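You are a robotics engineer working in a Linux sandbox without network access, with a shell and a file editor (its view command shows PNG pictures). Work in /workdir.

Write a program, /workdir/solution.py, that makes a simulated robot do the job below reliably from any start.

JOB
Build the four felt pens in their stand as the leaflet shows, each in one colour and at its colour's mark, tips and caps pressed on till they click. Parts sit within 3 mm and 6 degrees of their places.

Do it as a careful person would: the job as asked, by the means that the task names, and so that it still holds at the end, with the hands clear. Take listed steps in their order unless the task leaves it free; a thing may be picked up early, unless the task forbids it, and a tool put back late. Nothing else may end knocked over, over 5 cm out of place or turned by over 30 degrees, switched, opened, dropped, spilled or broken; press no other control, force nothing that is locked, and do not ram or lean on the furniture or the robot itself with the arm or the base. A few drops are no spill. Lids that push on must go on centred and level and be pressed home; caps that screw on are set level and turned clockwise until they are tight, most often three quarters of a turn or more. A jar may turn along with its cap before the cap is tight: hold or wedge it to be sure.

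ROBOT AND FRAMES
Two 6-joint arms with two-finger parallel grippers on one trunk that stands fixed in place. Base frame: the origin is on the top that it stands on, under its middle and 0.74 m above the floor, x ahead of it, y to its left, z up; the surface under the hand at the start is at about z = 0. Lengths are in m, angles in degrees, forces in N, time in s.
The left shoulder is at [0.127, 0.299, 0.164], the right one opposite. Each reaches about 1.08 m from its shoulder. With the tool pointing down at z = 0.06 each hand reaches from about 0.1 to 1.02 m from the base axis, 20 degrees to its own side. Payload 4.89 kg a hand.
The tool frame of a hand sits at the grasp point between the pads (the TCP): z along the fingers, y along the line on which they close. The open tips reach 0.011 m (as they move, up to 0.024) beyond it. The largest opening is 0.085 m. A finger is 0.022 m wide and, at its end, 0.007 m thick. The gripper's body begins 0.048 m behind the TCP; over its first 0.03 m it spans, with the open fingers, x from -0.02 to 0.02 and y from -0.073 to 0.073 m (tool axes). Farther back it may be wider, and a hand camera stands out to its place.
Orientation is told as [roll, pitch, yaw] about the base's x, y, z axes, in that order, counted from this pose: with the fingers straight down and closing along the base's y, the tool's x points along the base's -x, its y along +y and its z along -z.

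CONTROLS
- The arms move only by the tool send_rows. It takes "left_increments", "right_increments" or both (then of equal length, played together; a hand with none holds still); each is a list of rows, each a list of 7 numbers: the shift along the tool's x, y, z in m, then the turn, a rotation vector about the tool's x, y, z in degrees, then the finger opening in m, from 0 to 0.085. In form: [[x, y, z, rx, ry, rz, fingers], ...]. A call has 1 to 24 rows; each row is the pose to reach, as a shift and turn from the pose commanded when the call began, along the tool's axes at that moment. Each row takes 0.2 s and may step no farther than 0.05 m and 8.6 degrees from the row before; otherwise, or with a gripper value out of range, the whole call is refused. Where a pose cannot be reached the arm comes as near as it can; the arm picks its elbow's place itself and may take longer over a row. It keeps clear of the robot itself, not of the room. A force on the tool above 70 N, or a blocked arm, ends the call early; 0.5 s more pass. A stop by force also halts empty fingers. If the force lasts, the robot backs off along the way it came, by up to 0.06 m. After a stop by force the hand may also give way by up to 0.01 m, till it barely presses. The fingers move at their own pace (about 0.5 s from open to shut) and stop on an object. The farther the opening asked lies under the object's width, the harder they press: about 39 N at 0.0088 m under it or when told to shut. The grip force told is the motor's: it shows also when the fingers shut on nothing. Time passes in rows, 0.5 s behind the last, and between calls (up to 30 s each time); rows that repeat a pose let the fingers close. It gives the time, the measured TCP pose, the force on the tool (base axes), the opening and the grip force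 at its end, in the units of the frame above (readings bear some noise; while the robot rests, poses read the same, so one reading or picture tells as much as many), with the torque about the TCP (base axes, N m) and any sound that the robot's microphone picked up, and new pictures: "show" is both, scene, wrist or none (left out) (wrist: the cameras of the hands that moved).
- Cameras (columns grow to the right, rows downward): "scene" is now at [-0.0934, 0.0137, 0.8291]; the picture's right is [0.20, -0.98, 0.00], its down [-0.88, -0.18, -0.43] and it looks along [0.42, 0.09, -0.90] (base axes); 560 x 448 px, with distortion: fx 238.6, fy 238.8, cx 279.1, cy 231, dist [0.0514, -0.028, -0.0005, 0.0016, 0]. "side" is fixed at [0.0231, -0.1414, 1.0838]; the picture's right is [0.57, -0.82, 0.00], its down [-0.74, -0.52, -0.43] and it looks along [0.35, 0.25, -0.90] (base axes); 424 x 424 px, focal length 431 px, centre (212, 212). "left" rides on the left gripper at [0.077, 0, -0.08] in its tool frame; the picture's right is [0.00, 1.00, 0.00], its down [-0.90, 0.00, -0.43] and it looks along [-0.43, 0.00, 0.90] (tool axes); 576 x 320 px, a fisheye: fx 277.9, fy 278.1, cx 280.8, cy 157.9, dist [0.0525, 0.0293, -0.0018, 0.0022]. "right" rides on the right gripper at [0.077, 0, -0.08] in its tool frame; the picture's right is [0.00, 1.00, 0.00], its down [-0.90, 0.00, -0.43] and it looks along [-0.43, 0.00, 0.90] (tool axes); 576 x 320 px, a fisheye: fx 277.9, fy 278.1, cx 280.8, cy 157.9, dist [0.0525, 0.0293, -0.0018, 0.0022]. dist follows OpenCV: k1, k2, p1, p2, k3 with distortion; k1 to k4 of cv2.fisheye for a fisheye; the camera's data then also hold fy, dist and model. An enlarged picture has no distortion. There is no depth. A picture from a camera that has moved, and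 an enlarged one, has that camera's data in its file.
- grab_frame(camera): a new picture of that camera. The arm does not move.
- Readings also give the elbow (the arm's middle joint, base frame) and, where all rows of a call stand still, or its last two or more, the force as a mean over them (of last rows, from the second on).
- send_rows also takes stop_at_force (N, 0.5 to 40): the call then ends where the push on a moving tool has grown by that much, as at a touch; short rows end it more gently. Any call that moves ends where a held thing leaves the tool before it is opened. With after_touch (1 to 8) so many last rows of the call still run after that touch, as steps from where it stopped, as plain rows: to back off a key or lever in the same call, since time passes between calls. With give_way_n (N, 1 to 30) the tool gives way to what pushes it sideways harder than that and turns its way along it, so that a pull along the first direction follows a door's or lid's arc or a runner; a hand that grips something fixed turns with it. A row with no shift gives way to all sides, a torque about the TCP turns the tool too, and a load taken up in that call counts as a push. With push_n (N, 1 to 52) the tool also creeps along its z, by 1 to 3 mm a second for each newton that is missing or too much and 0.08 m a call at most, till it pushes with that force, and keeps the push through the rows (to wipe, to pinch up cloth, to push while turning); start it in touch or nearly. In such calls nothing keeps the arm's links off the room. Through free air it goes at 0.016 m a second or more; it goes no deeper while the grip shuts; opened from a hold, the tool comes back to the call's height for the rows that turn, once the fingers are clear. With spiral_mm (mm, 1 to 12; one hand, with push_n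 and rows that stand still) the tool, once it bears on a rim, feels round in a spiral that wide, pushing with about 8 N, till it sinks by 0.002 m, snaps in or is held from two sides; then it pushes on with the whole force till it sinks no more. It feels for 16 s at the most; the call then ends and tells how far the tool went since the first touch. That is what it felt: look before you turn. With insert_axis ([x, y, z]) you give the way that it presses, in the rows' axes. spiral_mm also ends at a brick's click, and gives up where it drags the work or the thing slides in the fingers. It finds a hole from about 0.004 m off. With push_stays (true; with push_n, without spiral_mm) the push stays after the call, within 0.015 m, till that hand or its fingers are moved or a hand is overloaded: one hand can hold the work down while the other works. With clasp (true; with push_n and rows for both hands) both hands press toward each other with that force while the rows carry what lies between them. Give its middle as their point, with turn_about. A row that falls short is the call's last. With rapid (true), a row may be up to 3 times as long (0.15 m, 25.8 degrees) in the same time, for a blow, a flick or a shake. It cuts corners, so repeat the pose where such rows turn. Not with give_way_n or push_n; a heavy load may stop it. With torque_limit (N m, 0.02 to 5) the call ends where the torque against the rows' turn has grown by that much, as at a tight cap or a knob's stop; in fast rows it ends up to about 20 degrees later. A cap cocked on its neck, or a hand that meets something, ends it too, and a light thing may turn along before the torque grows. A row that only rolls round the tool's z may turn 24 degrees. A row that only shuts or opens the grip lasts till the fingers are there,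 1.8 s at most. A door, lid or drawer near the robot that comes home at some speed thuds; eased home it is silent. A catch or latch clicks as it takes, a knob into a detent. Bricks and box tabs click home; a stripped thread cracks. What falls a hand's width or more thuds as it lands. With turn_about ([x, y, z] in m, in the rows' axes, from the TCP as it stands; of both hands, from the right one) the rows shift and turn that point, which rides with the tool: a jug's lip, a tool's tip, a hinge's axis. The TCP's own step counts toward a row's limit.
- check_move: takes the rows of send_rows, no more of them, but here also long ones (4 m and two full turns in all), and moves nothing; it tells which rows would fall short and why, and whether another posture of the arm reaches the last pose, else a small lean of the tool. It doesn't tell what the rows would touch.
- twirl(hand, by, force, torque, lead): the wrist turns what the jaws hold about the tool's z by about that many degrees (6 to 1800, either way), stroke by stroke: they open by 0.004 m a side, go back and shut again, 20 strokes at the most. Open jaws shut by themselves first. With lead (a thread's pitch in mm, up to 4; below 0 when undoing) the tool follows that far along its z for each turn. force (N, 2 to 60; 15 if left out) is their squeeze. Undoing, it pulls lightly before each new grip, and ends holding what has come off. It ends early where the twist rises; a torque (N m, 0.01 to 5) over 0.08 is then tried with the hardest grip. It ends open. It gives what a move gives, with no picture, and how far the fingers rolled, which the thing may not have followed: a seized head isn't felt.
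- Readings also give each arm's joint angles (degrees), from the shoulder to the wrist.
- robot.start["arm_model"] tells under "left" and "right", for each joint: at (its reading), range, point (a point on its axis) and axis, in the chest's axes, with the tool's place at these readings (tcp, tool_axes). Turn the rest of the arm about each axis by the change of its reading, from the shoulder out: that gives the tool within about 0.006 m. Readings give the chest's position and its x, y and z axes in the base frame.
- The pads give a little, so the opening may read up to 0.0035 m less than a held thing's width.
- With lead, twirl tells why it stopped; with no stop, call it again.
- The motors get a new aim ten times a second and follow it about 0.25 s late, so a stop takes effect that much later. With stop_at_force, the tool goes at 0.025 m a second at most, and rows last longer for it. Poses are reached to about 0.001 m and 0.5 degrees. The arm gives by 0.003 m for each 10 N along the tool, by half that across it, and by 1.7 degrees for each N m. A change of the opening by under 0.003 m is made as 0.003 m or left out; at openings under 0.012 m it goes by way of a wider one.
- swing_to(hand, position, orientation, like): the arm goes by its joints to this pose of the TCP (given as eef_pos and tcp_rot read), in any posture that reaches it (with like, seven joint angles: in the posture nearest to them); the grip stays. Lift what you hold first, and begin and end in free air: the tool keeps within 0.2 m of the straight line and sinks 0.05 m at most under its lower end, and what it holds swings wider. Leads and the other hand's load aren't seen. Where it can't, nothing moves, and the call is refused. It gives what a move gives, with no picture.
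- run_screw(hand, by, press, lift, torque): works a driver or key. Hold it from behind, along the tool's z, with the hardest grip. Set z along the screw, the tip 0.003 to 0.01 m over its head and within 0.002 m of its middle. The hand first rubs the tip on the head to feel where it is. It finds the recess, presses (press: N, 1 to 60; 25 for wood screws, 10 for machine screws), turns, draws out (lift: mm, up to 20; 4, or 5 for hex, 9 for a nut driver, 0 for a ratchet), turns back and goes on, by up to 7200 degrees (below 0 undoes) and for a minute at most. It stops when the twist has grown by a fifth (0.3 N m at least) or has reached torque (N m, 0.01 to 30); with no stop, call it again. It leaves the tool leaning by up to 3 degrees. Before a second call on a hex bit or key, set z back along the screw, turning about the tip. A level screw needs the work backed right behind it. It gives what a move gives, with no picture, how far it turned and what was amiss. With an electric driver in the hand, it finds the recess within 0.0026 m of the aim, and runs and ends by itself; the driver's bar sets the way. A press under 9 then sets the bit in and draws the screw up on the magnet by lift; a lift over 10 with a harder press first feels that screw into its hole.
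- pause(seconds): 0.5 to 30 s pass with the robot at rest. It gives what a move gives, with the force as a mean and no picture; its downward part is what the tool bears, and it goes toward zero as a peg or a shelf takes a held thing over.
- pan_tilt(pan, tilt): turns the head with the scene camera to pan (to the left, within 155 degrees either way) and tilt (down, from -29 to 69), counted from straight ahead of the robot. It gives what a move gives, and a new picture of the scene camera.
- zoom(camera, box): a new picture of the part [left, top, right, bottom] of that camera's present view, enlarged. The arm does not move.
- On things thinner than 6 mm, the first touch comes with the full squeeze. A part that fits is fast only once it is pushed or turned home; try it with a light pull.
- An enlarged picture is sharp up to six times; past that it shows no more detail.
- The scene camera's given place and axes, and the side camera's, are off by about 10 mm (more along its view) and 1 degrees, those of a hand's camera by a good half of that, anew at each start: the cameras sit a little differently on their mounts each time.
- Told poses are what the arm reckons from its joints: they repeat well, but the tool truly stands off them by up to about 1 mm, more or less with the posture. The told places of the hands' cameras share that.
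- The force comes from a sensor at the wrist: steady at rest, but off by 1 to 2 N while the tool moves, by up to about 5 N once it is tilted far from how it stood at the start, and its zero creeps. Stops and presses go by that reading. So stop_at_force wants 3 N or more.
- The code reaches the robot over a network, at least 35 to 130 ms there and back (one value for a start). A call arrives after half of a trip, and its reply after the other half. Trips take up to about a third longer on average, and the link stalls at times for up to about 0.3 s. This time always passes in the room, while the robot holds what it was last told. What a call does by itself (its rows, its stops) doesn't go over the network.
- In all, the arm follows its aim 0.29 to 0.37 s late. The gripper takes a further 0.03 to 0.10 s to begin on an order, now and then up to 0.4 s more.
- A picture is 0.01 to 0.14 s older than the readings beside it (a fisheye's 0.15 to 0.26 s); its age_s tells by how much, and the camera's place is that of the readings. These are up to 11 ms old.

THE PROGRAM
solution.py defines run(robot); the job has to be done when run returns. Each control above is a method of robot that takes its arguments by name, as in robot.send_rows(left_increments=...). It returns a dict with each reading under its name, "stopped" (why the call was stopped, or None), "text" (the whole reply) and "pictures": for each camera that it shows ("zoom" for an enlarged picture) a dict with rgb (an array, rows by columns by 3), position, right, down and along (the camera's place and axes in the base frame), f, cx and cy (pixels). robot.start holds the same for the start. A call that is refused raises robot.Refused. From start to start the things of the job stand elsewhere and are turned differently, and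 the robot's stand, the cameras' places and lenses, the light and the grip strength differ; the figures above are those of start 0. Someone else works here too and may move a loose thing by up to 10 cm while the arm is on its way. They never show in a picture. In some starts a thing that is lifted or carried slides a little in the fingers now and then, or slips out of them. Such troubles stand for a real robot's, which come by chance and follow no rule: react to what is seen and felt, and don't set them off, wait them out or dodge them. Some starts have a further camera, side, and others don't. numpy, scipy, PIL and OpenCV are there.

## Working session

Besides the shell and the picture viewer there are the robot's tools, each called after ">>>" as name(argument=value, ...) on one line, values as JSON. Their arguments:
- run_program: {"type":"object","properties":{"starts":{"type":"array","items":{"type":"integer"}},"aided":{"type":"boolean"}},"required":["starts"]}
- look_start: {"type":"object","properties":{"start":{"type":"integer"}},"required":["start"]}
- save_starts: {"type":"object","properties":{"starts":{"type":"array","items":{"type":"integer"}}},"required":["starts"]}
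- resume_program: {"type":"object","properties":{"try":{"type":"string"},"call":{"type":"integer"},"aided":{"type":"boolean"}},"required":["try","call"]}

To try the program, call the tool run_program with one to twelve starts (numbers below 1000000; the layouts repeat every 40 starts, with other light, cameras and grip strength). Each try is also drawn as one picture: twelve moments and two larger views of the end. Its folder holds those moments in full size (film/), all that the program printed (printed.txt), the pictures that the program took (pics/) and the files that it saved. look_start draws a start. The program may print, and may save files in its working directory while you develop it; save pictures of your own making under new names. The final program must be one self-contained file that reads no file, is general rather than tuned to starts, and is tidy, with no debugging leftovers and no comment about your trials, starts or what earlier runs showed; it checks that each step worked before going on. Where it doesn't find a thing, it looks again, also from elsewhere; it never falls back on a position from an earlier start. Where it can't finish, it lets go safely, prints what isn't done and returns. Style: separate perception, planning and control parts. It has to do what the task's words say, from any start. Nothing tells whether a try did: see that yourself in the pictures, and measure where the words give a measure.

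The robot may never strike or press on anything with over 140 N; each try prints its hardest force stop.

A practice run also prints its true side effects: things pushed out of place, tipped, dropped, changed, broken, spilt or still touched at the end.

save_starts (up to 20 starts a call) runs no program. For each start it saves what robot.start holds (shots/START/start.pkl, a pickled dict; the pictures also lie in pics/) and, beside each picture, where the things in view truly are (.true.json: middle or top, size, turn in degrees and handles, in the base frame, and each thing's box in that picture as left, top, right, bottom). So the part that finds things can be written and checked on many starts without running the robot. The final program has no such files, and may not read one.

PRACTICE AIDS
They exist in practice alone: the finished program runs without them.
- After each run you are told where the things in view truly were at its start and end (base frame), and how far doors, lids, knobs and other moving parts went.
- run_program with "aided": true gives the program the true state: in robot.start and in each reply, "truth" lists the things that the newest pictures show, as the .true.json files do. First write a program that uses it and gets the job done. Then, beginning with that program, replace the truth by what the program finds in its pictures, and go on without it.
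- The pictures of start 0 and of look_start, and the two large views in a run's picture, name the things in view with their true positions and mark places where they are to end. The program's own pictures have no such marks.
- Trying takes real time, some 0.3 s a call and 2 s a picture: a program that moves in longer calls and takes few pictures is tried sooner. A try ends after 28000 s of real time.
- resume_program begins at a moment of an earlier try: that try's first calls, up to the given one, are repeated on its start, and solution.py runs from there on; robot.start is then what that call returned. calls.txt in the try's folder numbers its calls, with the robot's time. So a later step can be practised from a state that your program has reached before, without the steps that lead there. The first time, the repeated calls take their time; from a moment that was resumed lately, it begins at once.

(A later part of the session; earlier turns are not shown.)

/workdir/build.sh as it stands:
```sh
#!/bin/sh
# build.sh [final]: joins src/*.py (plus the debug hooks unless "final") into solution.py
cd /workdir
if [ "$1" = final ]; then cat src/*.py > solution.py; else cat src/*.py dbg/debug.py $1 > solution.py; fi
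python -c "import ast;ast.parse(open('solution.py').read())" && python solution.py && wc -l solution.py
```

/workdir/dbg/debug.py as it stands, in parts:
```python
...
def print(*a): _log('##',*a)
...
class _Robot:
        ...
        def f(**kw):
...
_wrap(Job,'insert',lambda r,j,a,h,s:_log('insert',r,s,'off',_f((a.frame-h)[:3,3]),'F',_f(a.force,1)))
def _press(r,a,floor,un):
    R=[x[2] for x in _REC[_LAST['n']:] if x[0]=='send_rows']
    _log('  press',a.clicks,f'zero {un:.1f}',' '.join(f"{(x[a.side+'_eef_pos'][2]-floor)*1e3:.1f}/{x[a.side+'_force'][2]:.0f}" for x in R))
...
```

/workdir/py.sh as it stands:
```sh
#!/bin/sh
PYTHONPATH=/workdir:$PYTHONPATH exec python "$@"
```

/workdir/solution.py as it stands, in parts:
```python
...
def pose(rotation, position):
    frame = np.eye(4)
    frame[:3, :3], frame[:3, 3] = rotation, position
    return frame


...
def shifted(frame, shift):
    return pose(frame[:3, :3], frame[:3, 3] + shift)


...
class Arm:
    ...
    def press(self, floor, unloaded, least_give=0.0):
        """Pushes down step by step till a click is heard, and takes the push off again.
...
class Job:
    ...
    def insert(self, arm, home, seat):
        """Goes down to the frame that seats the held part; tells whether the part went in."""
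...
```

>>> run_program(starts=[60,62,63,65,66,67,68,50])

```text
start 60: the program ran to its end; ended at 664 s after 393 calls; force stops 0; side effects: fp tip red is still touched; picture: runs/028_start60/film.png
truly, at the start (base frame, m): pen stand middle [0.28, -0.009, 0.015], turned 64.0 degrees; felt pen barrel middle [0.347, 0.26, 0.048], turned -90.0 degrees; ink core middle [0.283, 0.316, 0.039], turned -90.0 degrees; felt pen barrel middle [0.347, 0.372, 0.048], turned -90.0 degrees; ink core middle [0.283, 0.204, 0.039], turned -90.0 degrees; felt pen barrel middle [0.347, 0.204, 0.048], turned -90.0 degrees; ink core middle [0.283, 0.372, 0.039], turned -90.0 degrees; felt pen barrel middle [0.347, 0.316, 0.048], turned -90.0 degrees; ink core middle [0.283, 0.26, 0.039], turned -90.0 degrees; felt pen tip middle [0.213, -0.364, 0.007], turned -160.0 degrees; felt pen cap middle [0.375, -0.202, 0.025], turned 38.0 degrees; felt pen tip middle [0.227, -0.29, 0.007], turned 103.0 degrees; felt pen cap middle [0.411, -0.135, 0.008], turned -22.0 degrees; felt pen tip middle [0.283, -0.227, 0.027], turned -90.0 degrees; felt pen cap middle [0.422, -0.307, 0.008], turned -87.0 degrees; felt pen tip middle [0.283, -0.171, 0.027], turned -90.0 degrees
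truly, at the end (base frame, m): pen stand middle [0.28, -0.009, 0.015], turned 64.0 degrees; felt pen barrel middle [0.238, -0.076, 0.048], turned -90.0 degrees; ink core middle [0.238, -0.076, 0.047], turned -48.0 degrees; felt pen barrel middle [0.261, -0.028, 0.048], turned -45.0 degrees; ink core middle [0.261, -0.029, 0.047], turned -41.0 degrees; felt pen barrel middle [0.284, 0.018, 0.048], turned -88.0 degrees; ink core middle [0.284, 0.018, 0.047], turned 139.0 degrees; felt pen barrel middle [0.307, 0.064, 0.048], turned -30.0 degrees; ink core middle [0.307, 0.064, 0.047], turned -40.0 degrees; felt pen tip middle [0.213, -0.364, 0.007], turned -160.0 degrees; felt pen cap middle [0.375, -0.202, 0.025], turned 38.0 degrees; felt pen tip middle [0.261, -0.028, 0.103], turned -150.0 degrees; felt pen cap middle [0.411, -0.135, 0.008], turned -22.0 degrees; felt pen tip middle [0.283, -0.227, 0.027], turned -90.0 degrees; felt pen cap middle [0.422, -0.307, 0.008], turned -87.0 degrees; felt pen tip middle [0.283, -0.171, 0.027], turned -90.0 degrees
664s c393 z50 CRASH ~~~~~~~~^^^^^^^^^^^^^^^^^^^^^^^^^^^^^
  File "solution.py", line 2352, in attempt
    step(*arguments)
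    ~~~~^^^^^^^^^^^^
  File "solution.py", line 2369, in advance
    self.fit(arm)
    ~~~~~~~~^^^^^
  File "solution.py", line 2238, in fit
    if self.insert(arm, home, seat):
       ~~~~~~~~~~~^^^^^^^^^^^^^^^^^
  File "solution.py", line 2441, in new
    r=old(*a,**k)
  File "solution.py", line 2251, in insert
    return arm.press(home[2, 3] - MM, unloaded, TIP_GIVE)
           ~~~~~~~~~^^^^^^^^^^^^^^^^^^^^^^^^^^^^^^^^^^^^^
  File "solution.py", line 2442, in new
    if after: after(r,*a,**k)
              ~~~~~^^^^^^^^^^
TypeError: _press() takes 4 positional arguments but 5 were given
 (0 setbacks, cpu 65)

start 62: the program ran to its end; ended at 612 s after 377 calls; force stops 0; side effects: fp tip red is still touched; picture: runs/028_start62/film.png
truly, at the start (base frame, m): pen stand middle [0.335, 0.075, 0.015], turned 7.0 degrees; felt pen barrel middle [0.336, 0.251, 0.048], turned -109.0 degrees; ink core middle [0.293, 0.325, 0.039], turned -109.0 degrees; felt pen barrel middle [0.372, 0.357, 0.048], turned -109.0 degrees; ink core middle [0.257, 0.219, 0.039], turned -109.0 degrees; felt pen barrel middle [0.318, 0.198, 0.048], turned -109.0 degrees; ink core middle [0.312, 0.378, 0.039], turned -109.0 degrees; felt pen barrel middle [0.354, 0.304, 0.048], turned -109.0 degrees; ink core middle [0.275, 0.272, 0.039], turned -109.0 degrees; felt pen tip middle [0.232, -0.316, 0.007], turned -86.0 degrees; felt pen cap middle [0.405, -0.226, 0.008], turned 18.0 degrees; felt pen tip middle [0.283, -0.283, 0.027], turned -90.0 degrees; felt pen cap middle [0.344, -0.151, 0.025], turned -114.0 degrees; felt pen tip middle [0.283, -0.227, 0.027], turned -90.0 degrees; felt pen cap middle [0.348, -0.283, 0.041], turned 0.0 degrees; felt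 pen tip middle [0.237, -0.159, 0.007], turned -106.0 degrees
truly, at the end (base frame, m): pen stand middle [0.335, 0.075, 0.015], turned 7.0 degrees; felt pen barrel middle [0.257, 0.073, 0.048], turned -53.0 degrees; ink core middle [0.257, 0.073, 0.047], turned -56.0 degrees; felt pen barrel middle [0.308, 0.079, 0.048], turned -68.0 degrees; ink core middle [0.308, 0.079, 0.047], turned -44.0 degrees; felt pen barrel middle [0.36, 0.085, 0.048], turned -34.0 degrees; ink core middle [0.359, 0.085, 0.047], turned -49.0 degrees; felt pen barrel middle [0.412, 0.091, 0.048], turned -49.0 degrees; ink core middle [0.412, 0.091, 0.047], turned -43.0 degrees; felt pen tip middle [0.232, -0.316, 0.007], turned -86.0 degrees; felt pen cap middle [0.405, -0.226, 0.008], turned 18.0 degrees; felt pen tip middle [0.307, 0.079, 0.103], turned 45.0 degrees; felt pen cap middle [0.343, -0.151, 0.025], turned -114.0 degrees; felt pen tip middle [0.283, -0.227, 0.027], turned -90.0 degrees; felt pen cap middle [0.348, -0.283, 0.041], turned 0.0 degrees; felt pen tip middle [0.237, -0.159, 0.007], turned -106.0 degrees
612s c377 z48 CRASH ~~~~~~~~^^^^^^^^^^^^^^^^^^^^^^^^^^^^^
  File "solution.py", line 2352, in attempt
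    step(*arguments)
    ~~~~^^^^^^^^^^^^
  File "solution.py", line 2369, in advance
    self.fit(arm)
    ~~~~~~~~^^^^^
  File "solution.py", line 2238, in fit
    if self.insert(arm, home, seat):
       ~~~~~~~~~~~^^^^^^^^^^^^^^^^^
  File "solution.py", line 2441, in new
    r=old(*a,**k)
  File "solution.py", line 2251, in insert
    return arm.press(home[2, 3] - MM, unloaded, TIP_GIVE)
           ~~~~~~~~~^^^^^^^^^^^^^^^^^^^^^^^^^^^^^^^^^^^^^
  File "solution.py", line 2442, in new
    if after: after(r,*a,**k)
              ~~~~~^^^^^^^^^^
TypeError: _press() takes 4 positional arguments but 5 were given
 (0 setbacks, cpu 62)

start 63: the program ran to its end; ended at 702 s after 419 calls; force stops 0; side effects: fp tip red is still touched; picture: runs/028_start63/film.png
truly, at the start (base frame, m): pen stand middle [0.303, 0.108, 0.015], turned 7.0 degrees; felt pen barrel middle [0.334, 0.318, 0.048], turned -105.0 degrees; ink core middle [0.287, 0.389, 0.039], turned -105.0 degrees; felt pen barrel middle [0.363, 0.426, 0.048], turned -105.0 degrees; ink core middle [0.257, 0.281, 0.039], turned -105.0 degrees; felt pen barrel middle [0.319, 0.264, 0.048], turned -105.0 degrees; ink core middle [0.302, 0.443, 0.039], turned -105.0 degrees; felt pen barrel middle [0.349, 0.372, 0.048], turned -105.0 degrees; ink core middle [0.272, 0.335, 0.039], turned -105.0 degrees; felt pen tip middle [0.23, -0.239, 0.007], turned -127.0 degrees; felt pen cap middle [0.395, -0.171, 0.008], turned 177.0 degrees; felt pen tip middle [0.235, -0.192, 0.007], turned -49.0 degrees; felt pen cap middle [0.32, -0.022, 0.008], turned 105.0 degrees; felt pen tip middle [0.234, -0.151, 0.007], turned -56.0 degrees; felt pen cap middle [0.334, -0.17, 0.025], turned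 -60.0 degrees; felt pen tip middle [0.215, -0.101, 0.007], turned -13.0 degrees
truly, at the end (base frame, m): pen stand middle [0.303, 0.108, 0.015], turned 7.0 degrees; felt pen barrel middle [0.224, 0.107, 0.048], turned -30.0 degrees; ink core middle [0.224, 0.107, 0.047], turned 119.0 degrees; felt pen barrel middle [0.275, 0.114, 0.048], turned -45.0 degrees; ink core middle [0.275, 0.114, 0.047], turned -51.0 degrees; felt pen barrel middle [0.328, 0.119, 0.048], turned -28.0 degrees; ink core middle [0.328, 0.12, 0.047], turned -48.0 degrees; felt pen barrel middle [0.379, 0.126, 0.048], turned -47.0 degrees; ink core middle [0.379, 0.126, 0.047], turned 144.0 degrees; felt pen tip middle [0.23, -0.239, 0.007], turned -127.0 degrees; felt pen cap middle [0.395, -0.171, 0.008], turned 177.0 degrees; felt pen tip middle [0.275, 0.114, 0.103], turned -44.0 degrees; felt pen cap middle [0.32, -0.022, 0.008], turned 105.0 degrees; felt pen tip middle [0.234, -0.151, 0.007], turned -56.0 degrees; felt pen cap middle [0.334, -0.17, 0.025], turned -60.0 degrees; felt pen tip middle [0.215, -0.101, 0.007], turned -13.0 degrees
702s c419 z53 CRASH ~~~~~~~~^^^^^^^^^^^^^^^^^^^^^^^^^^^^^
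  File "solution.py", line 2352, in attempt
    step(*arguments)
    ~~~~^^^^^^^^^^^^
  File "solution.py", line 2369, in advance
    self.fit(arm)
    ~~~~~~~~^^^^^
  File "solution.py", line 2238, in fit
    if self.insert(arm, home, seat):
       ~~~~~~~~~~~^^^^^^^^^^^^^^^^^
  File "solution.py", line 2441, in new
    r=old(*a,**k)
  File "solution.py", line 2251, in insert
    return arm.press(home[2, 3] - MM, unloaded, TIP_GIVE)
           ~~~~~~~~~^^^^^^^^^^^^^^^^^^^^^^^^^^^^^^^^^^^^^
  File "solution.py", line 2442, in new
    if after: after(r,*a,**k)
              ~~~~~^^^^^^^^^^
TypeError: _press() takes 4 positional arguments but 5 were given
 (0 setbacks, cpu 68)

start 65: the program ran to its end; ended at 651 s after 401 calls; force stops 0; side effects: fp tip red is still touched; picture: runs/028_start65/film.png
truly, at the start (base frame, m): pen stand middle [0.234, 0.088, 0.015], turned -82.0 degrees; felt pen barrel middle [0.297, 0.307, 0.048], turned -90.0 degrees; ink core middle [0.233, 0.363, 0.039], turned -90.0 degrees; felt pen barrel middle [0.297, 0.419, 0.048], turned -90.0 degrees; ink core middle [0.233, 0.251, 0.039], turned -90.0 degrees; felt pen barrel middle [0.297, 0.251, 0.048], turned -90.0 degrees; ink core middle [0.233, 0.419, 0.039], turned -90.0 degrees; felt pen barrel middle [0.297, 0.363, 0.048], turned -90.0 degrees; ink core middle [0.233, 0.307, 0.039], turned -90.0 degrees; felt pen tip middle [0.184, -0.329, 0.007], turned 57.0 degrees; felt pen cap middle [0.306, -0.146, 0.025], turned 59.0 degrees; felt pen tip middle [0.163, -0.252, 0.007], turned 138.0 degrees; felt pen cap middle [0.264, -0.08, 0.019], turned -177.0 degrees; felt pen tip middle [0.187, -0.161, 0.007], turned -72.0 degrees; felt pen cap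 middle [0.357, -0.236, 0.01], turned -162.0 degrees; felt pen tip middle [0.137, -0.124, 0.007], turned 170.0 degrees
truly, at the end (base frame, m): pen stand middle [0.234, 0.088, 0.015], turned -82.0 degrees; felt pen barrel middle [0.231, 0.166, 0.048], turned -60.0 degrees; ink core middle [0.23, 0.166, 0.047], turned 132.0 degrees; felt pen barrel middle [0.238, 0.114, 0.049], turned -45.0 degrees; ink core middle [0.238, 0.115, 0.047], turned -49.0 degrees; felt pen barrel middle [0.246, 0.063, 0.048], turned -60.0 degrees; ink core middle [0.246, 0.063, 0.047], turned 60.0 degrees; felt pen barrel middle [0.253, 0.012, 0.048], turned -105.0 degrees; ink core middle [0.254, 0.011, 0.047], turned 135.0 degrees; felt pen tip middle [0.184, -0.329, 0.007], turned 57.0 degrees; felt pen cap middle [0.306, -0.146, 0.025], turned 59.0 degrees; felt pen tip middle [0.238, 0.115, 0.104], turned -105.0 degrees; felt pen cap middle [0.264, -0.08, 0.019], turned -177.0 degrees; felt pen tip middle [0.187, -0.161, 0.007], turned -72.0 degrees; felt pen cap middle [0.357, -0.236, 0.01], turned -162.0 degrees; felt pen tip middle [0.137, -0.124, 0.007], turned 170.0 degrees
651s c401 z50 CRASH ~~~~~~~~^^^^^^^^^^^^^^^^^^^^^^^^^^^^^
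  File "solution.py", line 2352, in attempt
    step(*arguments)
    ~~~~^^^^^^^^^^^^
  File "solution.py", line 2369, in advance
    self.fit(arm)
    ~~~~~~~~^^^^^
  File "solution.py", line 2238, in fit
    if self.insert(arm, home, seat):
       ~~~~~~~~~~~^^^^^^^^^^^^^^^^^
  File "solution.py", line 2441, in new
    r=old(*a,**k)
  File "solution.py", line 2251, in insert
    return arm.press(home[2, 3] - MM, unloaded, TIP_GIVE)
           ~~~~~~~~~^^^^^^^^^^^^^^^^^^^^^^^^^^^^^^^^^^^^^
  File "solution.py", line 2442, in new
    if after: after(r,*a,**k)
              ~~~~~^^^^^^^^^^
TypeError: _press() takes 4 positional arguments but 5 were given
 (0 setbacks, cpu 68)

start 66: the program ran to its end; ended at 639 s after 388 calls; force stops 0; side effects: fp tip red is still touched; picture: runs/028_start66/film.png
truly, at the start (base frame, m): pen stand middle [0.337, 0.125, 0.015], turned 4.0 degrees; felt pen barrel middle [0.345, 0.283, 0.048], turned -89.0 degrees; ink core middle [0.28, 0.338, 0.039], turned -89.0 degrees; felt pen barrel middle [0.343, 0.395, 0.048], turned -89.0 degrees; ink core middle [0.281, 0.226, 0.039], turned -89.0 degrees; felt pen barrel middle [0.345, 0.227, 0.048], turned -89.0 degrees; ink core middle [0.279, 0.394, 0.039], turned -89.0 degrees; felt pen barrel middle [0.344, 0.339, 0.048], turned -89.0 degrees; ink core middle [0.281, 0.282, 0.039], turned -89.0 degrees; felt pen tip middle [0.23, -0.33, 0.007], turned -52.0 degrees; felt pen cap middle [0.334, -0.162, 0.025], turned -73.0 degrees; felt pen tip middle [0.225, -0.267, 0.007], turned -21.0 degrees; felt pen cap middle [0.355, -0.102, 0.025], turned 41.0 degrees; felt pen tip middle [0.218, -0.184, 0.007], turned -147.0 degrees; felt pen cap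 middle [0.402, -0.299, 0.01], turned 143.0 degrees; felt pen tip middle [0.192, -0.137, 0.007], turned 14.0 degrees
truly, at the end (base frame, m): pen stand middle [0.337, 0.125, 0.015], turned 4.0 degrees; felt pen barrel middle [0.259, 0.128, 0.048], turned -15.0 degrees; ink core middle [0.259, 0.128, 0.047], turned -67.0 degrees; felt pen barrel middle [0.311, 0.132, 0.048], turned -29.0 degrees; ink core middle [0.311, 0.132, 0.047], turned -25.0 degrees; felt pen barrel middle [0.363, 0.135, 0.048], turned -14.0 degrees; ink core middle [0.363, 0.135, 0.047], turned 135.0 degrees; felt pen barrel middle [0.415, 0.139, 0.048], turned -15.0 degrees; ink core middle [0.415, 0.14, 0.047], turned -13.0 degrees; felt pen tip middle [0.23, -0.33, 0.007], turned -52.0 degrees; felt pen cap middle [0.334, -0.162, 0.025], turned -73.0 degrees; felt pen tip middle [0.311, 0.132, 0.103], turned -106.0 degrees; felt pen cap middle [0.355, -0.102, 0.025], turned 41.0 degrees; felt pen tip middle [0.218, -0.184, 0.007], turned -147.0 degrees; felt pen cap middle [0.402, -0.299, 0.01], turned 143.0 degrees; felt pen tip middle [0.192, -0.137, 0.007], turned 14.0 degrees
640s c388 z50 CRASH ~~~~~~~~^^^^^^^^^^^^^^^^^^^^^^^^^^^^^
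  File "solution.py", line 2352, in attempt
    step(*arguments)
    ~~~~^^^^^^^^^^^^
  File "solution.py", line 2369, in advance
    self.fit(arm)
    ~~~~~~~~^^^^^
  File "solution.py", line 2238, in fit
    if self.insert(arm, home, seat):
       ~~~~~~~~~~~^^^^^^^^^^^^^^^^^
  File "solution.py", line 2441, in new
    r=old(*a,**k)
  File "solution.py", line 2251, in insert
    return arm.press(home[2, 3] - MM, unloaded, TIP_GIVE)
           ~~~~~~~~~^^^^^^^^^^^^^^^^^^^^^^^^^^^^^^^^^^^^^
  File "solution.py", line 2442, in new
    if after: after(r,*a,**k)
              ~~~~~^^^^^^^^^^
TypeError: _press() takes 4 positional arguments but 5 were given
 (0 setbacks, cpu 60)

start 67: the program ran to its end; ended at 717 s after 421 calls; force stops 0; side effects: fp tip red is still touched; picture: runs/028_start67/film.png
truly, at the start (base frame, m): pen stand middle [0.33, 0.129, 0.015], turned 133.0 degrees; felt pen barrel middle [0.322, 0.35, 0.048], turned -90.0 degrees; ink core middle [0.258, 0.406, 0.039], turned -90.0 degrees; felt pen barrel middle [0.322, 0.462, 0.048], turned -90.0 degrees; ink core middle [0.258, 0.294, 0.039], turned -90.0 degrees; felt pen barrel middle [0.322, 0.294, 0.048], turned -90.0 degrees; ink core middle [0.258, 0.462, 0.039], turned -90.0 degrees; felt pen barrel middle [0.322, 0.406, 0.048], turned -90.0 degrees; ink core middle [0.258, 0.35, 0.039], turned -90.0 degrees; felt pen tip middle [0.213, -0.24, 0.007], turned 64.0 degrees; felt pen cap middle [0.312, -0.117, 0.025], turned 70.0 degrees; felt pen tip middle [0.23, -0.196, 0.007], turned -47.0 degrees; felt pen cap middle [0.358, -0.009, 0.01], turned -70.0 degrees; felt pen tip middle [0.191, -0.121, 0.007], turned -13.0 degrees; felt pen cap middle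 [0.331, -0.166, 0.024], turned 142.0 degrees; felt pen tip middle [0.283, -0.071, 0.027], turned -90.0 degrees
truly, at the end (base frame, m): pen stand middle [0.33, 0.129, 0.015], turned 133.0 degrees; felt pen barrel middle [0.377, 0.066, 0.048], turned -30.0 degrees; ink core middle [0.378, 0.067, 0.047], turned 134.0 degrees; felt pen barrel middle [0.343, 0.105, 0.048], turned -30.0 degrees; felt pen barrel middle [0.306, 0.142, 0.048], turned -30.0 degrees; ink core middle [0.306, 0.142, 0.047], turned 92.0 degrees; felt pen barrel middle [0.271, 0.18, 0.048], turned -30.0 degrees; ink core middle [0.271, 0.181, 0.047], turned 168.0 degrees; felt pen tip middle [0.213, -0.24, 0.007], turned 64.0 degrees; felt pen cap middle [0.312, -0.117, 0.025], turned 70.0 degrees; felt pen tip middle [0.343, 0.105, 0.104], turned -149.0 degrees; felt pen cap middle [0.358, -0.009, 0.01], turned -70.0 degrees; felt pen tip middle [0.191, -0.121, 0.007], turned -13.0 degrees; felt pen cap middle [0.331, -0.166, 0.024], turned 142.0 degrees; felt pen cap middle [0.328, -0.223, 0.025], turned -62.0 degrees; tip block middle [0.315, -0.155, 0.014], turned -90.0 degrees
717s c421 z53 CRASH ~~~~~~~~^^^^^^^^^^^^^^^^^^^^^^^^^^^^^
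  File "solution.py", line 2352, in attempt
    step(*arguments)
    ~~~~^^^^^^^^^^^^
  File "solution.py", line 2369, in advance
    self.fit(arm)
    ~~~~~~~~^^^^^
  File "solution.py", line 2238, in fit
    if self.insert(arm, home, seat):
       ~~~~~~~~~~~^^^^^^^^^^^^^^^^^
  File "solution.py", line 2441, in new
    r=old(*a,**k)
  File "solution.py", line 2251, in insert
    return arm.press(home[2, 3] - MM, unloaded, TIP_GIVE)
           ~~~~~~~~~^^^^^^^^^^^^^^^^^^^^^^^^^^^^^^^^^^^^^
  File "solution.py", line 2442, in new
    if after: after(r,*a,**k)
              ~~~~~^^^^^^^^^^
TypeError: _press() takes 4 positional arguments but 5 were given
 (0 setbacks, cpu 65)

start 68: the program ran to its end; ended at 681 s after 400 calls; force stops 0; side effects: fp tip red is still touched; picture: runs/028_start68/film.png
truly, at the start (base frame, m): pen stand middle [0.26, -0.042, 0.015], turned -179.0 degrees; felt pen barrel middle [0.324, 0.253, 0.048], turned -92.0 degrees; ink core middle [0.262, 0.311, 0.039], turned -92.0 degrees; felt pen barrel middle [0.329, 0.365, 0.048], turned -92.0 degrees; ink core middle [0.258, 0.199, 0.039], turned -92.0 degrees; felt pen barrel middle [0.322, 0.197, 0.048], turned -92.0 degrees; ink core middle [0.265, 0.367, 0.039], turned -92.0 degrees; felt pen barrel middle [0.326, 0.309, 0.048], turned -92.0 degrees; ink core middle [0.26, 0.255, 0.039], turned -92.0 degrees; felt pen tip middle [0.22, -0.361, 0.007], turned -60.0 degrees; felt pen cap middle [0.33, -0.224, 0.025], turned -14.0 degrees; felt pen tip middle [0.218, -0.257, 0.007], turned 40.0 degrees; felt pen cap middle [0.428, -0.142, 0.008], turned -60.0 degrees; felt pen tip middle [0.283, -0.227, 0.027], turned -90.0 degrees; felt pen cap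 middle [0.391, -0.31, 0.019], turned 100.0 degrees; felt pen tip middle [0.283, -0.171, 0.027], turned -90.0 degrees
truly, at the end (base frame, m): pen stand middle [0.26, -0.042, 0.015], turned -179.0 degrees; felt pen barrel middle [0.338, -0.049, 0.048], turned -17.0 degrees; ink core middle [0.338, -0.049, 0.047], turned -89.0 degrees; felt pen barrel middle [0.286, -0.05, 0.049], turned -45.0 degrees; ink core middle [0.286, -0.05, 0.047], turned -51.0 degrees; felt pen barrel middle [0.234, -0.05, 0.048], turned -16.0 degrees; ink core middle [0.235, -0.05, 0.047], turned 89.0 degrees; felt pen barrel middle [0.182, -0.051, 0.048], turned -61.0 degrees; ink core middle [0.183, -0.05, 0.047], turned -47.0 degrees; felt pen tip middle [0.22, -0.361, 0.007], turned -60.0 degrees; felt pen cap middle [0.33, -0.224, 0.025], turned -14.0 degrees; felt pen tip middle [0.286, -0.05, 0.108], turned -164.0 degrees; felt pen cap middle [0.428, -0.142, 0.008], turned -60.0 degrees; felt pen tip middle [0.283, -0.227, 0.027], turned -90.0 degrees; felt pen cap middle [0.391, -0.31, 0.019], turned 100.0 degrees; felt pen tip middle [0.283, -0.171, 0.027], turned -90.0 degrees
681s c400 z50 CRASH ~~~~~~~~^^^^^^^^^^^^^^^^^^^^^^^^^^^^^
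  File "solution.py", line 2352, in attempt
    step(*arguments)
    ~~~~^^^^^^^^^^^^
  File "solution.py", line 2369, in advance
    self.fit(arm)
    ~~~~~~~~^^^^^
  File "solution.py", line 2238, in fit
    if self.insert(arm, home, seat):
       ~~~~~~~~~~~^^^^^^^^^^^^^^^^^
  File "solution.py", line 2441, in new
    r=old(*a,**k)
  File "solution.py", line 2251, in insert
    return arm.press(home[2, 3] - MM, unloaded, TIP_GIVE)
           ~~~~~~~~~^^^^^^^^^^^^^^^^^^^^^^^^^^^^^^^^^^^^^
  File "solution.py", line 2442, in new
    if after: after(r,*a,**k)
              ~~~~~^^^^^^^^^^
TypeError: _press() takes 4 positional arguments but 5 were given
 (0 setbacks, cpu 58)

start 50: the program ran to its end; ended at 734 s after 426 calls; force stops 0; side effects: fp tip red is still touched; picture: runs/028_start50/film.png
truly, at the start (base frame, m): pen stand middle [0.297, -0.02, 0.015], turned -138.0 degrees; felt pen barrel middle [0.326, 0.238, 0.048], turned -94.0 degrees; ink core middle [0.267, 0.299, 0.039], turned -94.0 degrees; felt pen barrel middle [0.335, 0.35, 0.048], turned -94.0 degrees; ink core middle [0.258, 0.187, 0.039], turned -94.0 degrees; felt pen barrel middle [0.322, 0.182, 0.048], turned -94.0 degrees; ink core middle [0.271, 0.354, 0.039], turned -94.0 degrees; felt pen barrel middle [0.33, 0.294, 0.048], turned -94.0 degrees; ink core middle [0.262, 0.243, 0.039], turned -94.0 degrees; felt pen tip middle [0.321, -0.382, 0.007], turned 170.0 degrees; felt pen cap middle [0.354, -0.203, 0.024], turned 57.0 degrees; felt pen tip middle [0.232, -0.296, 0.007], turned 113.0 degrees; felt pen cap middle [0.431, -0.117, 0.008], turned -26.0 degrees; felt pen tip middle [0.283, -0.227, 0.027], turned -90.0 degrees; felt pen cap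 middle [0.387, -0.306, 0.022], turned 99.0 degrees; felt pen tip middle [0.237, -0.157, 0.007], turned -56.0 degrees
truly, at the end (base frame, m): pen stand middle [0.297, -0.02, 0.015], turned -138.0 degrees; felt pen barrel middle [0.361, 0.026, 0.048], turned 26.0 degrees; ink core middle [0.361, 0.027, 0.047], turned -72.0 degrees; felt pen barrel middle [0.322, -0.009, 0.049], turned -47.0 degrees; felt pen barrel middle [0.283, -0.043, 0.048], turned -120.0 degrees; ink core middle [0.282, -0.043, 0.047], turned 126.0 degrees; felt pen barrel middle [0.244, -0.077, 0.048], turned -64.0 degrees; ink core middle [0.243, -0.077, 0.047], turned -72.0 degrees; felt pen tip middle [0.321, -0.382, 0.007], turned 170.0 degrees; felt pen cap middle [0.354, -0.203, 0.024], turned 57.0 degrees; felt pen tip middle [0.322, -0.009, 0.104], turned -90.0 degrees; felt pen cap middle [0.431, -0.117, 0.008], turned -26.0 degrees; felt pen cap middle [0.387, -0.306, 0.022], turned 99.0 degrees; felt pen tip middle [0.237, -0.157, 0.007], turned -56.0 degrees; felt pen cap middle [0.409, -0.348, 0.008], turned 79.0 degrees; tip block middle [0.315, -0.255, 0.014], turned -90.0 degrees
734s c426 z53 CRASH ~~~~~~~~^^^^^^^^^^^^^^^^^^^^^^^^^^^^^
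  File "solution.py", line 2352, in attempt
    step(*arguments)
    ~~~~^^^^^^^^^^^^
  File "solution.py", line 2369, in advance
    self.fit(arm)
    ~~~~~~~~^^^^^
  File "solution.py", line 2238, in fit
    if self.insert(arm, home, seat):
       ~~~~~~~~~~~^^^^^^^^^^^^^^^^^
  File "solution.py", line 2441, in new
    r=old(*a,**k)
  File "solution.py", line 2251, in insert
    return arm.press(home[2, 3] - MM, unloaded, TIP_GIVE)
           ~~~~~~~~~^^^^^^^^^^^^^^^^^^^^^^^^^^^^^^^^^^^^^
  File "solution.py", line 2442, in new
    if after: after(r,*a,**k)
              ~~~~~^^^^^^^^^^
TypeError: _press() takes 4 positional arguments but 5 were given
 (0 setbacks, cpu 65)
```

```bash
cd /workdir && sed -i 's/def _press(r,a,floor,un):/def _press(r,a,floor,un,*_):/' dbg/debug.py && ./build.sh && cat > /tmp/t.py <<'EOF'
import sys;sys.path.insert(0,'/workdir')
import solution as S, numpy as np
class A(S.Arm):
    def __init__(s,k): s.k=k;s.side='left';s.aim=S.pose(np.eye(3),[0,0,.003]);s.clicks=0
    force=property(lambda s:np.array([0,0,max(-s.aim[2,3],0)/(1/3300+1/s.k)]))
    frame=property(lambda s:S.shifted(s.aim,s.force/3300))
    def follow(s,f,**k): s.aim=f[-1];s.peak=max(getattr(s,'peak',0),s.force[2]);s.clicks+=s.force[2]>20
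for k in (2000,4500,20000):
    a=A(k);print(k,a.press(-.01,0,S.TIP_GIVE),round(a.peak),a.force[2],A(k).press(-.01,0))
EOF
./py.sh /tmp/t.py; grep -c "Looking again\|LEANT" runs/028_start*/log.txt | tr '\n' ' '
```

```text
2480 solution.py
2000 True 21 0.38452274011857873 True
4500 True 23 0.4486148725534816 True
20000 False 8 0.0 True
runs/028_start50/log.txt:0 runs/028_start60/log.txt:0 runs/028_start62/log.txt:0 runs/028_start63/log.txt:0 runs/028_start65/log.txt:0 runs/028_start66/log.txt:0 runs/028_start67/log.txt:0 runs/028_start68/log.txt:0 
```

>>> run_program(starts=[100,102,103,105,106,107,108,90])

```text
start 100: the program ran to its end; ended at 1548 s after 936 calls; force stops 0; side effects: none; picture: runs/029_start100/film.png
truly, at the start (base frame, m): pen stand middle [0.28, -0.009, 0.015], turned 64.0 degrees; felt pen barrel middle [0.347, 0.26, 0.048], turned -90.0 degrees; ink core middle [0.283, 0.316, 0.039], turned -90.0 degrees; felt pen barrel middle [0.347, 0.372, 0.048], turned -90.0 degrees; ink core middle [0.283, 0.204, 0.039], turned -90.0 degrees; felt pen barrel middle [0.347, 0.204, 0.048], turned -90.0 degrees; ink core middle [0.283, 0.372, 0.039], turned -90.0 degrees; felt pen barrel middle [0.347, 0.316, 0.048], turned -90.0 degrees; ink core middle [0.283, 0.26, 0.039], turned -90.0 degrees; felt pen tip middle [0.213, -0.364, 0.007], turned -160.0 degrees; felt pen cap middle [0.375, -0.202, 0.025], turned 38.0 degrees; felt pen tip middle [0.227, -0.29, 0.007], turned 103.0 degrees; felt pen cap middle [0.411, -0.135, 0.008], turned -22.0 degrees; felt pen tip middle [0.283, -0.227, 0.027], turned -90.0 degrees; felt pen cap middle [0.422, -0.307, 0.008], turned -87.0 degrees; felt pen tip middle [0.283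, -0.171, 0.027], turned -90.0 degrees
truly, at the end (base frame, m): pen stand middle [0.28, -0.009, 0.015], turned 64.0 degrees; felt pen barrel middle [0.238, -0.076, 0.048], turned -88.0 degrees; ink core middle [0.238, -0.075, 0.047], turned -72.0 degrees; felt pen barrel middle [0.261, -0.029, 0.048], turned -46.0 degrees; ink core middle [0.261, -0.029, 0.047], turned -69.0 degrees; felt pen barrel middle [0.284, 0.018, 0.048], turned -84.0 degrees; ink core middle [0.285, 0.018, 0.047], turned 136.0 degrees; felt pen barrel middle [0.307, 0.064, 0.048], turned -30.0 degrees; ink core middle [0.307, 0.064, 0.047], turned -41.0 degrees; felt pen tip middle [0.238, -0.076, 0.103], turned 136.0 degrees; felt pen cap middle [0.239, -0.074, 0.105], turned 65.0 degrees; felt pen tip middle [0.261, -0.029, 0.103], turned -30.0 degrees; felt pen cap middle [0.262, -0.027, 0.105], turned 65.0 degrees; felt pen cap middle [0.285, 0.019, 0.105], turned 64.0 degrees; felt pen cap middle [0.308, 0.066, 0.105], turned 64.0 degrees; yellow t-shirt middle [0.232, 0.584, 0.035], its own corners (two of the hem, then the upper outer ends) [[0.207, 0.644, 0.001], [0.254, 0.593, 0.001], [0.22, 0.48, 0.002], [0.192, 0.56, 0.001]], the middle of its top edge [0.211, 0.568, 0.077], 17% lying open
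1548s c936 z113 All four pens are built. (3 setbacks, cpu 117)

start 102: the program ran to its end; ended at 2056 s after 1292 calls; force stops 0; side effects: none; picture: runs/029_start102/film.png
truly, at the start (base frame, m): pen stand middle [0.335, 0.075, 0.015], turned 7.0 degrees; felt pen barrel middle [0.336, 0.251, 0.048], turned -109.0 degrees; ink core middle [0.293, 0.325, 0.039], turned -109.0 degrees; felt pen barrel middle [0.372, 0.357, 0.048], turned -109.0 degrees; ink core middle [0.257, 0.219, 0.039], turned -109.0 degrees; felt pen barrel middle [0.318, 0.198, 0.048], turned -109.0 degrees; ink core middle [0.312, 0.378, 0.039], turned -109.0 degrees; felt pen barrel middle [0.354, 0.304, 0.048], turned -109.0 degrees; ink core middle [0.275, 0.272, 0.039], turned -109.0 degrees; felt pen tip middle [0.232, -0.316, 0.007], turned -86.0 degrees; felt pen cap middle [0.405, -0.226, 0.008], turned 18.0 degrees; felt pen tip middle [0.283, -0.283, 0.027], turned -90.0 degrees; felt pen cap middle [0.344, -0.151, 0.025], turned -114.0 degrees; felt pen tip middle [0.283, -0.227, 0.027], turned -90.0 degrees; felt pen cap middle [0.348, -0.283, 0.041], turned 0.0 degrees; felt pen tip middle [0.237, -0.159, 0.007], turned -106.0 degrees
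truly, at the end (base frame, m): pen stand middle [0.335, 0.075, 0.015], turned 7.0 degrees; felt pen barrel middle [0.257, 0.074, 0.048], turned -35.0 degrees; ink core middle [0.257, 0.074, 0.047], turned -53.0 degrees; felt pen barrel middle [0.308, 0.08, 0.048], turned -49.0 degrees; ink core middle [0.308, 0.08, 0.047], turned -48.0 degrees; felt pen barrel middle [0.36, 0.085, 0.048], turned -35.0 degrees; ink core middle [0.36, 0.085, 0.047], turned -34.0 degrees; felt pen barrel middle [0.412, 0.092, 0.048], turned -49.0 degrees; ink core middle [0.412, 0.092, 0.047], turned -39.0 degrees; felt pen tip middle [0.257, 0.074, 0.103], turned -45.0 degrees; felt pen cap middle [0.258, 0.074, 0.105], turned 7.0 degrees; felt pen tip middle [0.308, 0.08, 0.103], turned 30.0 degrees; felt pen cap middle [0.309, 0.08, 0.105], turned 7.0 degrees; felt pen tip middle [0.36, 0.085, 0.103], turned -15.0 degrees; felt pen cap middle [0.361, 0.085, 0.105], turned 7.0 degrees; felt pen tip middle [0.412, 0.092, 0.103], turned 0.0 degrees
2056s c1292 z180 All four pens are built. (5 setbacks, cpu 207)

start 103: the program ran to its end; ended at 1685 s after 1025 calls; force stops 0; side effects: none; picture: runs/029_start103/film.png
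truly, at the start (base frame, m): pen stand middle [0.303, 0.108, 0.015], turned 7.0 degrees; felt pen barrel middle [0.334, 0.318, 0.048], turned -105.0 degrees; ink core middle [0.287, 0.389, 0.039], turned -105.0 degrees; felt pen barrel middle [0.363, 0.426, 0.048], turned -105.0 degrees; ink core middle [0.257, 0.281, 0.039], turned -105.0 degrees; felt pen barrel middle [0.319, 0.264, 0.048], turned -105.0 degrees; ink core middle [0.302, 0.443, 0.039], turned -105.0 degrees; felt pen barrel middle [0.349, 0.372, 0.048], turned -105.0 degrees; ink core middle [0.272, 0.335, 0.039], turned -105.0 degrees; felt pen tip middle [0.23, -0.239, 0.007], turned -127.0 degrees; felt pen cap middle [0.395, -0.171, 0.008], turned 177.0 degrees; felt pen tip middle [0.235, -0.192, 0.007], turned -49.0 degrees; felt pen cap middle [0.32, -0.022, 0.008], turned 105.0 degrees; felt pen tip middle [0.234, -0.151, 0.007], turned -56.0 degrees; felt pen cap middle [0.334, -0.17, 0.025], turned -60.0 degrees; felt pen tip middle [0.215, -0.101, 0.007], turned -13.0 degrees
truly, at the end (base frame, m): pen stand middle [0.303, 0.108, 0.015], turned 7.0 degrees; felt pen barrel middle [0.224, 0.107, 0.048], turned -30.0 degrees; ink core middle [0.224, 0.108, 0.047], turned 41.0 degrees; felt pen barrel middle [0.276, 0.113, 0.048], turned -45.0 degrees; ink core middle [0.276, 0.113, 0.047], turned -40.0 degrees; felt pen barrel middle [0.328, 0.119, 0.048], turned -30.0 degrees; ink core middle [0.327, 0.119, 0.047], turned -54.0 degrees; felt pen barrel middle [0.379, 0.126, 0.048], turned -45.0 degrees; ink core middle [0.38, 0.126, 0.047], turned 49.0 degrees; felt pen tip middle [0.224, 0.107, 0.103], turned -135.0 degrees; felt pen cap middle [0.225, 0.107, 0.105], turned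 7.0 degrees; felt pen tip middle [0.276, 0.113, 0.103], turned -135.0 degrees; felt pen cap middle [0.277, 0.114, 0.105], turned 8.0 degrees; felt pen tip middle [0.327, 0.119, 0.103], turned -135.0 degrees; felt pen cap middle [0.329, 0.119, 0.105], turned 6.0 degrees; felt pen tip middle [0.379, 0.126, 0.104], turned -78.0 degrees
1685s c1025 z112 All four pens are built. (0 setbacks, cpu 95)

start 105: the program ran to its end; ended at 1499 s after 957 calls; force stops 0; side effects: none; picture: runs/029_start105/film.png
truly, at the start (base frame, m): pen stand middle [0.234, 0.088, 0.015], turned -82.0 degrees; felt pen barrel middle [0.297, 0.307, 0.048], turned -90.0 degrees; ink core middle [0.233, 0.363, 0.039], turned -90.0 degrees; felt pen barrel middle [0.297, 0.419, 0.048], turned -90.0 degrees; ink core middle [0.233, 0.251, 0.039], turned -90.0 degrees; felt pen barrel middle [0.297, 0.251, 0.048], turned -90.0 degrees; ink core middle [0.233, 0.419, 0.039], turned -90.0 degrees; felt pen barrel middle [0.297, 0.363, 0.048], turned -90.0 degrees; ink core middle [0.233, 0.307, 0.039], turned -90.0 degrees; felt pen tip middle [0.184, -0.329, 0.007], turned 57.0 degrees; felt pen cap middle [0.306, -0.146, 0.025], turned 59.0 degrees; felt pen tip middle [0.163, -0.252, 0.007], turned 138.0 degrees; felt pen cap middle [0.264, -0.08, 0.019], turned -177.0 degrees; felt pen tip middle [0.187, -0.161, 0.007], turned -72.0 degrees; felt pen cap middle [0.357, -0.236, 0.01], turned -162.0 degrees; felt pen tip middle [0.137, -0.124, 0.007], turned 170.0 degrees
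truly, at the end (base frame, m): pen stand middle [0.234, 0.088, 0.015], turned -82.0 degrees; felt pen barrel middle [0.231, 0.166, 0.048], turned -58.0 degrees; ink core middle [0.23, 0.166, 0.047], turned 137.0 degrees; felt pen barrel middle [0.238, 0.115, 0.048], turned 1.0 degrees; ink core middle [0.238, 0.115, 0.047], turned -70.0 degrees; felt pen barrel middle [0.246, 0.063, 0.048], turned -60.0 degrees; ink core middle [0.246, 0.063, 0.047], turned 62.0 degrees; felt pen barrel middle [0.253, 0.011, 0.048], turned -105.0 degrees; ink core middle [0.253, 0.011, 0.047], turned 135.0 degrees; felt pen tip middle [0.231, 0.166, 0.103], turned 3.0 degrees; felt pen cap middle [0.231, 0.164, 0.105], turned -81.0 degrees; felt pen tip middle [0.238, 0.115, 0.103], turned -105.0 degrees; felt pen cap middle [0.238, 0.113, 0.105], turned -82.0 degrees; felt pen tip middle [0.246, 0.063, 0.103], turned 44.0 degrees; felt pen cap middle [0.246, 0.062, 0.105], turned -82.0 degrees; felt pen tip middle [0.253, 0.011, 0.104], turned -150.0 degrees
1499s c957 z109 All four pens are built. (0 setbacks, cpu 101)

start 106: the program ran to its end; ended at 1509 s after 913 calls; force stops 0; side effects: none; picture: runs/029_start106/film.png
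truly, at the start (base frame, m): pen stand middle [0.337, 0.125, 0.015], turned 4.0 degrees; felt pen barrel middle [0.345, 0.283, 0.048], turned -89.0 degrees; ink core middle [0.28, 0.338, 0.039], turned -89.0 degrees; felt pen barrel middle [0.343, 0.395, 0.048], turned -89.0 degrees; ink core middle [0.281, 0.226, 0.039], turned -89.0 degrees; felt pen barrel middle [0.345, 0.227, 0.048], turned -89.0 degrees; ink core middle [0.279, 0.394, 0.039], turned -89.0 degrees; felt pen barrel middle [0.344, 0.339, 0.048], turned -89.0 degrees; ink core middle [0.281, 0.282, 0.039], turned -89.0 degrees; felt pen tip middle [0.23, -0.33, 0.007], turned -52.0 degrees; felt pen cap middle [0.334, -0.162, 0.025], turned -73.0 degrees; felt pen tip middle [0.225, -0.267, 0.007], turned -21.0 degrees; felt pen cap middle [0.355, -0.102, 0.025], turned 41.0 degrees; felt pen tip middle [0.218, -0.184, 0.007], turned -147.0 degrees; felt pen cap middle [0.402, -0.299, 0.01], turned 143.0 degrees; felt pen tip middle [0.192, -0.137, 0.007], turned 14.0 degrees
truly, at the end (base frame, m): pen stand middle [0.338, 0.125, 0.015], turned 4.0 degrees; felt pen barrel middle [0.26, 0.127, 0.048], turned -15.0 degrees; ink core middle [0.259, 0.127, 0.047], turned -102.0 degrees; felt pen barrel middle [0.311, 0.131, 0.048], turned -30.0 degrees; ink core middle [0.312, 0.131, 0.047], turned -14.0 degrees; felt pen barrel middle [0.363, 0.135, 0.048], turned -14.0 degrees; ink core middle [0.363, 0.135, 0.047], turned 134.0 degrees; felt pen barrel middle [0.415, 0.139, 0.048], turned -15.0 degrees; ink core middle [0.415, 0.14, 0.047], turned -23.0 degrees; felt pen tip middle [0.26, 0.127, 0.103], turned -105.0 degrees; felt pen cap middle [0.261, 0.127, 0.105], turned 5.0 degrees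; felt pen tip middle [0.311, 0.131, 0.103], turned -91.0 degrees; felt pen cap middle [0.313, 0.131, 0.105], turned 5.0 degrees; felt pen tip middle [0.363, 0.135, 0.103], turned 75.0 degrees; felt pen cap middle [0.364, 0.135, 0.105], turned 5.0 degrees; felt pen tip middle [0.415, 0.139, 0.103], turned -90.0 degrees
1509s c913 z102 All four pens are built. (0 setbacks, cpu 83)

start 107: the program ran to its end; ended at 1517 s after 879 calls; force stops 0; side effects: none; picture: runs/029_start107/film.png
truly, at the start (base frame, m): pen stand middle [0.33, 0.129, 0.015], turned 133.0 degrees; felt pen barrel middle [0.322, 0.35, 0.048], turned -90.0 degrees; ink core middle [0.258, 0.406, 0.039], turned -90.0 degrees; felt pen barrel middle [0.322, 0.462, 0.048], turned -90.0 degrees; ink core middle [0.258, 0.294, 0.039], turned -90.0 degrees; felt pen barrel middle [0.322, 0.294, 0.048], turned -90.0 degrees; ink core middle [0.258, 0.462, 0.039], turned -90.0 degrees; felt pen barrel middle [0.322, 0.406, 0.048], turned -90.0 degrees; ink core middle [0.258, 0.35, 0.039], turned -90.0 degrees; felt pen tip middle [0.213, -0.24, 0.007], turned 64.0 degrees; felt pen cap middle [0.312, -0.117, 0.025], turned 70.0 degrees; felt pen tip middle [0.23, -0.196, 0.007], turned -47.0 degrees; felt pen cap middle [0.358, -0.009, 0.01], turned -70.0 degrees; felt pen tip middle [0.191, -0.121, 0.007], turned -13.0 degrees; felt pen cap middle [0.331, -0.166, 0.024], turned 142.0 degrees; felt pen tip middle [0.283, -0.071, 0.027], turned -90.0 degrees
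truly, at the end (base frame, m): pen stand middle [0.33, 0.129, 0.015], turned 133.0 degrees; felt pen barrel middle [0.377, 0.067, 0.048], turned -30.0 degrees; ink core middle [0.378, 0.067, 0.047], turned 99.0 degrees; felt pen barrel middle [0.342, 0.105, 0.048], turned -30.0 degrees; ink core middle [0.341, 0.104, 0.047], turned -83.0 degrees; felt pen barrel middle [0.306, 0.143, 0.048], turned -31.0 degrees; ink core middle [0.307, 0.143, 0.047], turned 100.0 degrees; felt pen barrel middle [0.271, 0.18, 0.048], turned -32.0 degrees; ink core middle [0.271, 0.18, 0.047], turned -158.0 degrees; felt pen tip middle [0.377, 0.067, 0.103], turned -135.0 degrees; felt pen cap middle [0.376, 0.068, 0.105], turned 133.0 degrees; felt pen tip middle [0.342, 0.104, 0.103], turned -32.0 degrees; felt pen cap middle [0.341, 0.106, 0.105], turned 134.0 degrees; felt pen tip middle [0.306, 0.143, 0.103], turned -148.0 degrees; felt pen cap middle [0.305, 0.144, 0.105], turned 134.0 degrees; felt pen cap middle [0.27, 0.181, 0.105], turned 133.0 degrees
1517s c879 z103 All four pens are built. (1 setbacks, cpu 91)

start 108: the program ran to its end; ended at 1594 s after 972 calls; force stops 0; side effects: none; picture: runs/029_start108/film.png
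truly, at the start (base frame, m): pen stand middle [0.26, -0.042, 0.015], turned -179.0 degrees; felt pen barrel middle [0.324, 0.253, 0.048], turned -92.0 degrees; ink core middle [0.262, 0.311, 0.039], turned -92.0 degrees; felt pen barrel middle [0.329, 0.365, 0.048], turned -92.0 degrees; ink core middle [0.258, 0.199, 0.039], turned -92.0 degrees; felt pen barrel middle [0.322, 0.197, 0.048], turned -92.0 degrees; ink core middle [0.265, 0.367, 0.039], turned -92.0 degrees; felt pen barrel middle [0.326, 0.309, 0.048], turned -92.0 degrees; ink core middle [0.26, 0.255, 0.039], turned -92.0 degrees; felt pen tip middle [0.22, -0.361, 0.007], turned -60.0 degrees; felt pen cap middle [0.33, -0.224, 0.025], turned -14.0 degrees; felt pen tip middle [0.218, -0.257, 0.007], turned 40.0 degrees; felt pen cap middle [0.428, -0.142, 0.008], turned -60.0 degrees; felt pen tip middle [0.283, -0.227, 0.027], turned -90.0 degrees; felt pen cap middle [0.391, -0.31, 0.019], turned 100.0 degrees; felt pen tip middle [0.283, -0.171, 0.027], turned -90.0 degrees
truly, at the end (base frame, m): pen stand middle [0.26, -0.042, 0.015], turned -179.0 degrees; felt pen barrel middle [0.338, -0.049, 0.048], turned -17.0 degrees; felt pen barrel middle [0.286, -0.05, 0.048], turned -45.0 degrees; felt pen barrel middle [0.235, -0.05, 0.048], turned -20.0 degrees; felt pen barrel middle [0.182, -0.051, 0.048], turned -62.0 degrees; felt pen tip middle [0.338, -0.049, 0.103], turned -60.0 degrees; felt pen cap middle [0.337, -0.049, 0.105], turned -179.0 degrees; felt pen tip middle [0.286, -0.05, 0.103], turned -153.0 degrees; felt pen cap middle [0.285, -0.05, 0.105], turned 180.0 degrees; felt pen cap middle [0.233, -0.05, 0.105], turned -180.0 degrees; felt pen tip middle [0.182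, -0.051, 0.103], turned 0.0 degrees; felt pen cap middle [0.181, -0.051, 0.105], turned -179.0 degrees; yellow t-shirt middle [0.232, 0.584, 0.035], its own corners (two of the hem, then the upper outer ends) [[0.207, 0.644, 0.001], [0.254, 0.593, 0.001], [0.22, 0.48, 0.002], [0.192, 0.56, 0.001]], the middle of its top edge [0.211, 0.568, 0.077], 17% lying open; barrel block middle [0.293, 0.282, 0.011], turned -92.0 degrees
1594s c972 z117 All four pens are built. (3 setbacks, cpu 117)

start 90: the program ran to its end; ended at 1847 s after 1136 calls; force stops 0; side effects: none; picture: runs/029_start90/film.png
truly, at the start (base frame, m): pen stand middle [0.297, -0.02, 0.015], turned -138.0 degrees; felt pen barrel middle [0.326, 0.238, 0.048], turned -94.0 degrees; ink core middle [0.267, 0.298, 0.039], turned -94.0 degrees; felt pen barrel middle [0.335, 0.349, 0.048], turned -94.0 degrees; ink core middle [0.258, 0.187, 0.039], turned -94.0 degrees; felt pen barrel middle [0.322, 0.182, 0.048], turned -94.0 degrees; ink core middle [0.271, 0.354, 0.039], turned -94.0 degrees; felt pen barrel middle [0.331, 0.294, 0.048], turned -94.0 degrees; ink core middle [0.263, 0.243, 0.039], turned -94.0 degrees; felt pen tip middle [0.321, -0.382, 0.007], turned 170.0 degrees; felt pen cap middle [0.354, -0.204, 0.024], turned 57.0 degrees; felt pen tip middle [0.231, -0.296, 0.007], turned 113.0 degrees; felt pen cap middle [0.431, -0.117, 0.008], turned -26.0 degrees; felt pen tip middle [0.283, -0.227, 0.027], turned -90.0 degrees; felt pen cap middle [0.387, -0.306, 0.022], turned 99.0 degrees; felt pen tip middle [0.237, -0.157, 0.007], turned -56.0 degrees
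truly, at the end (base frame, m): pen stand middle [0.297, -0.02, 0.015], turned -139.0 degrees; felt pen barrel middle [0.36, 0.026, 0.048], turned 11.0 degrees; ink core middle [0.36, 0.026, 0.047], turned -68.0 degrees; felt pen barrel middle [0.321, -0.008, 0.048], turned -47.0 degrees; ink core middle [0.322, -0.008, 0.047], turned -72.0 degrees; felt pen barrel middle [0.283, -0.043, 0.048], turned -122.0 degrees; ink core middle [0.283, -0.043, 0.047], turned 127.0 degrees; felt pen barrel middle [0.244, -0.077, 0.048], turned -63.0 degrees; ink core middle [0.244, -0.078, 0.047], turned -66.0 degrees; felt pen tip middle [0.36, 0.026, 0.103], turned 15.0 degrees; felt pen cap middle [0.359, 0.025, 0.105], turned -138.0 degrees; felt pen tip middle [0.321, -0.008, 0.103], turned 72.0 degrees; felt pen cap middle [0.32, -0.009, 0.105], turned -136.0 degrees; felt pen tip middle [0.283, -0.043, 0.103], turned -120.0 degrees; felt pen cap middle [0.282, -0.044, 0.105], turned -139.0 degrees; felt pen tip middle [0.244, -0.077, 0.103], turned 1.0 degrees
1847s c1136 z134 All four pens are built. (1 setbacks, cpu 108)
```

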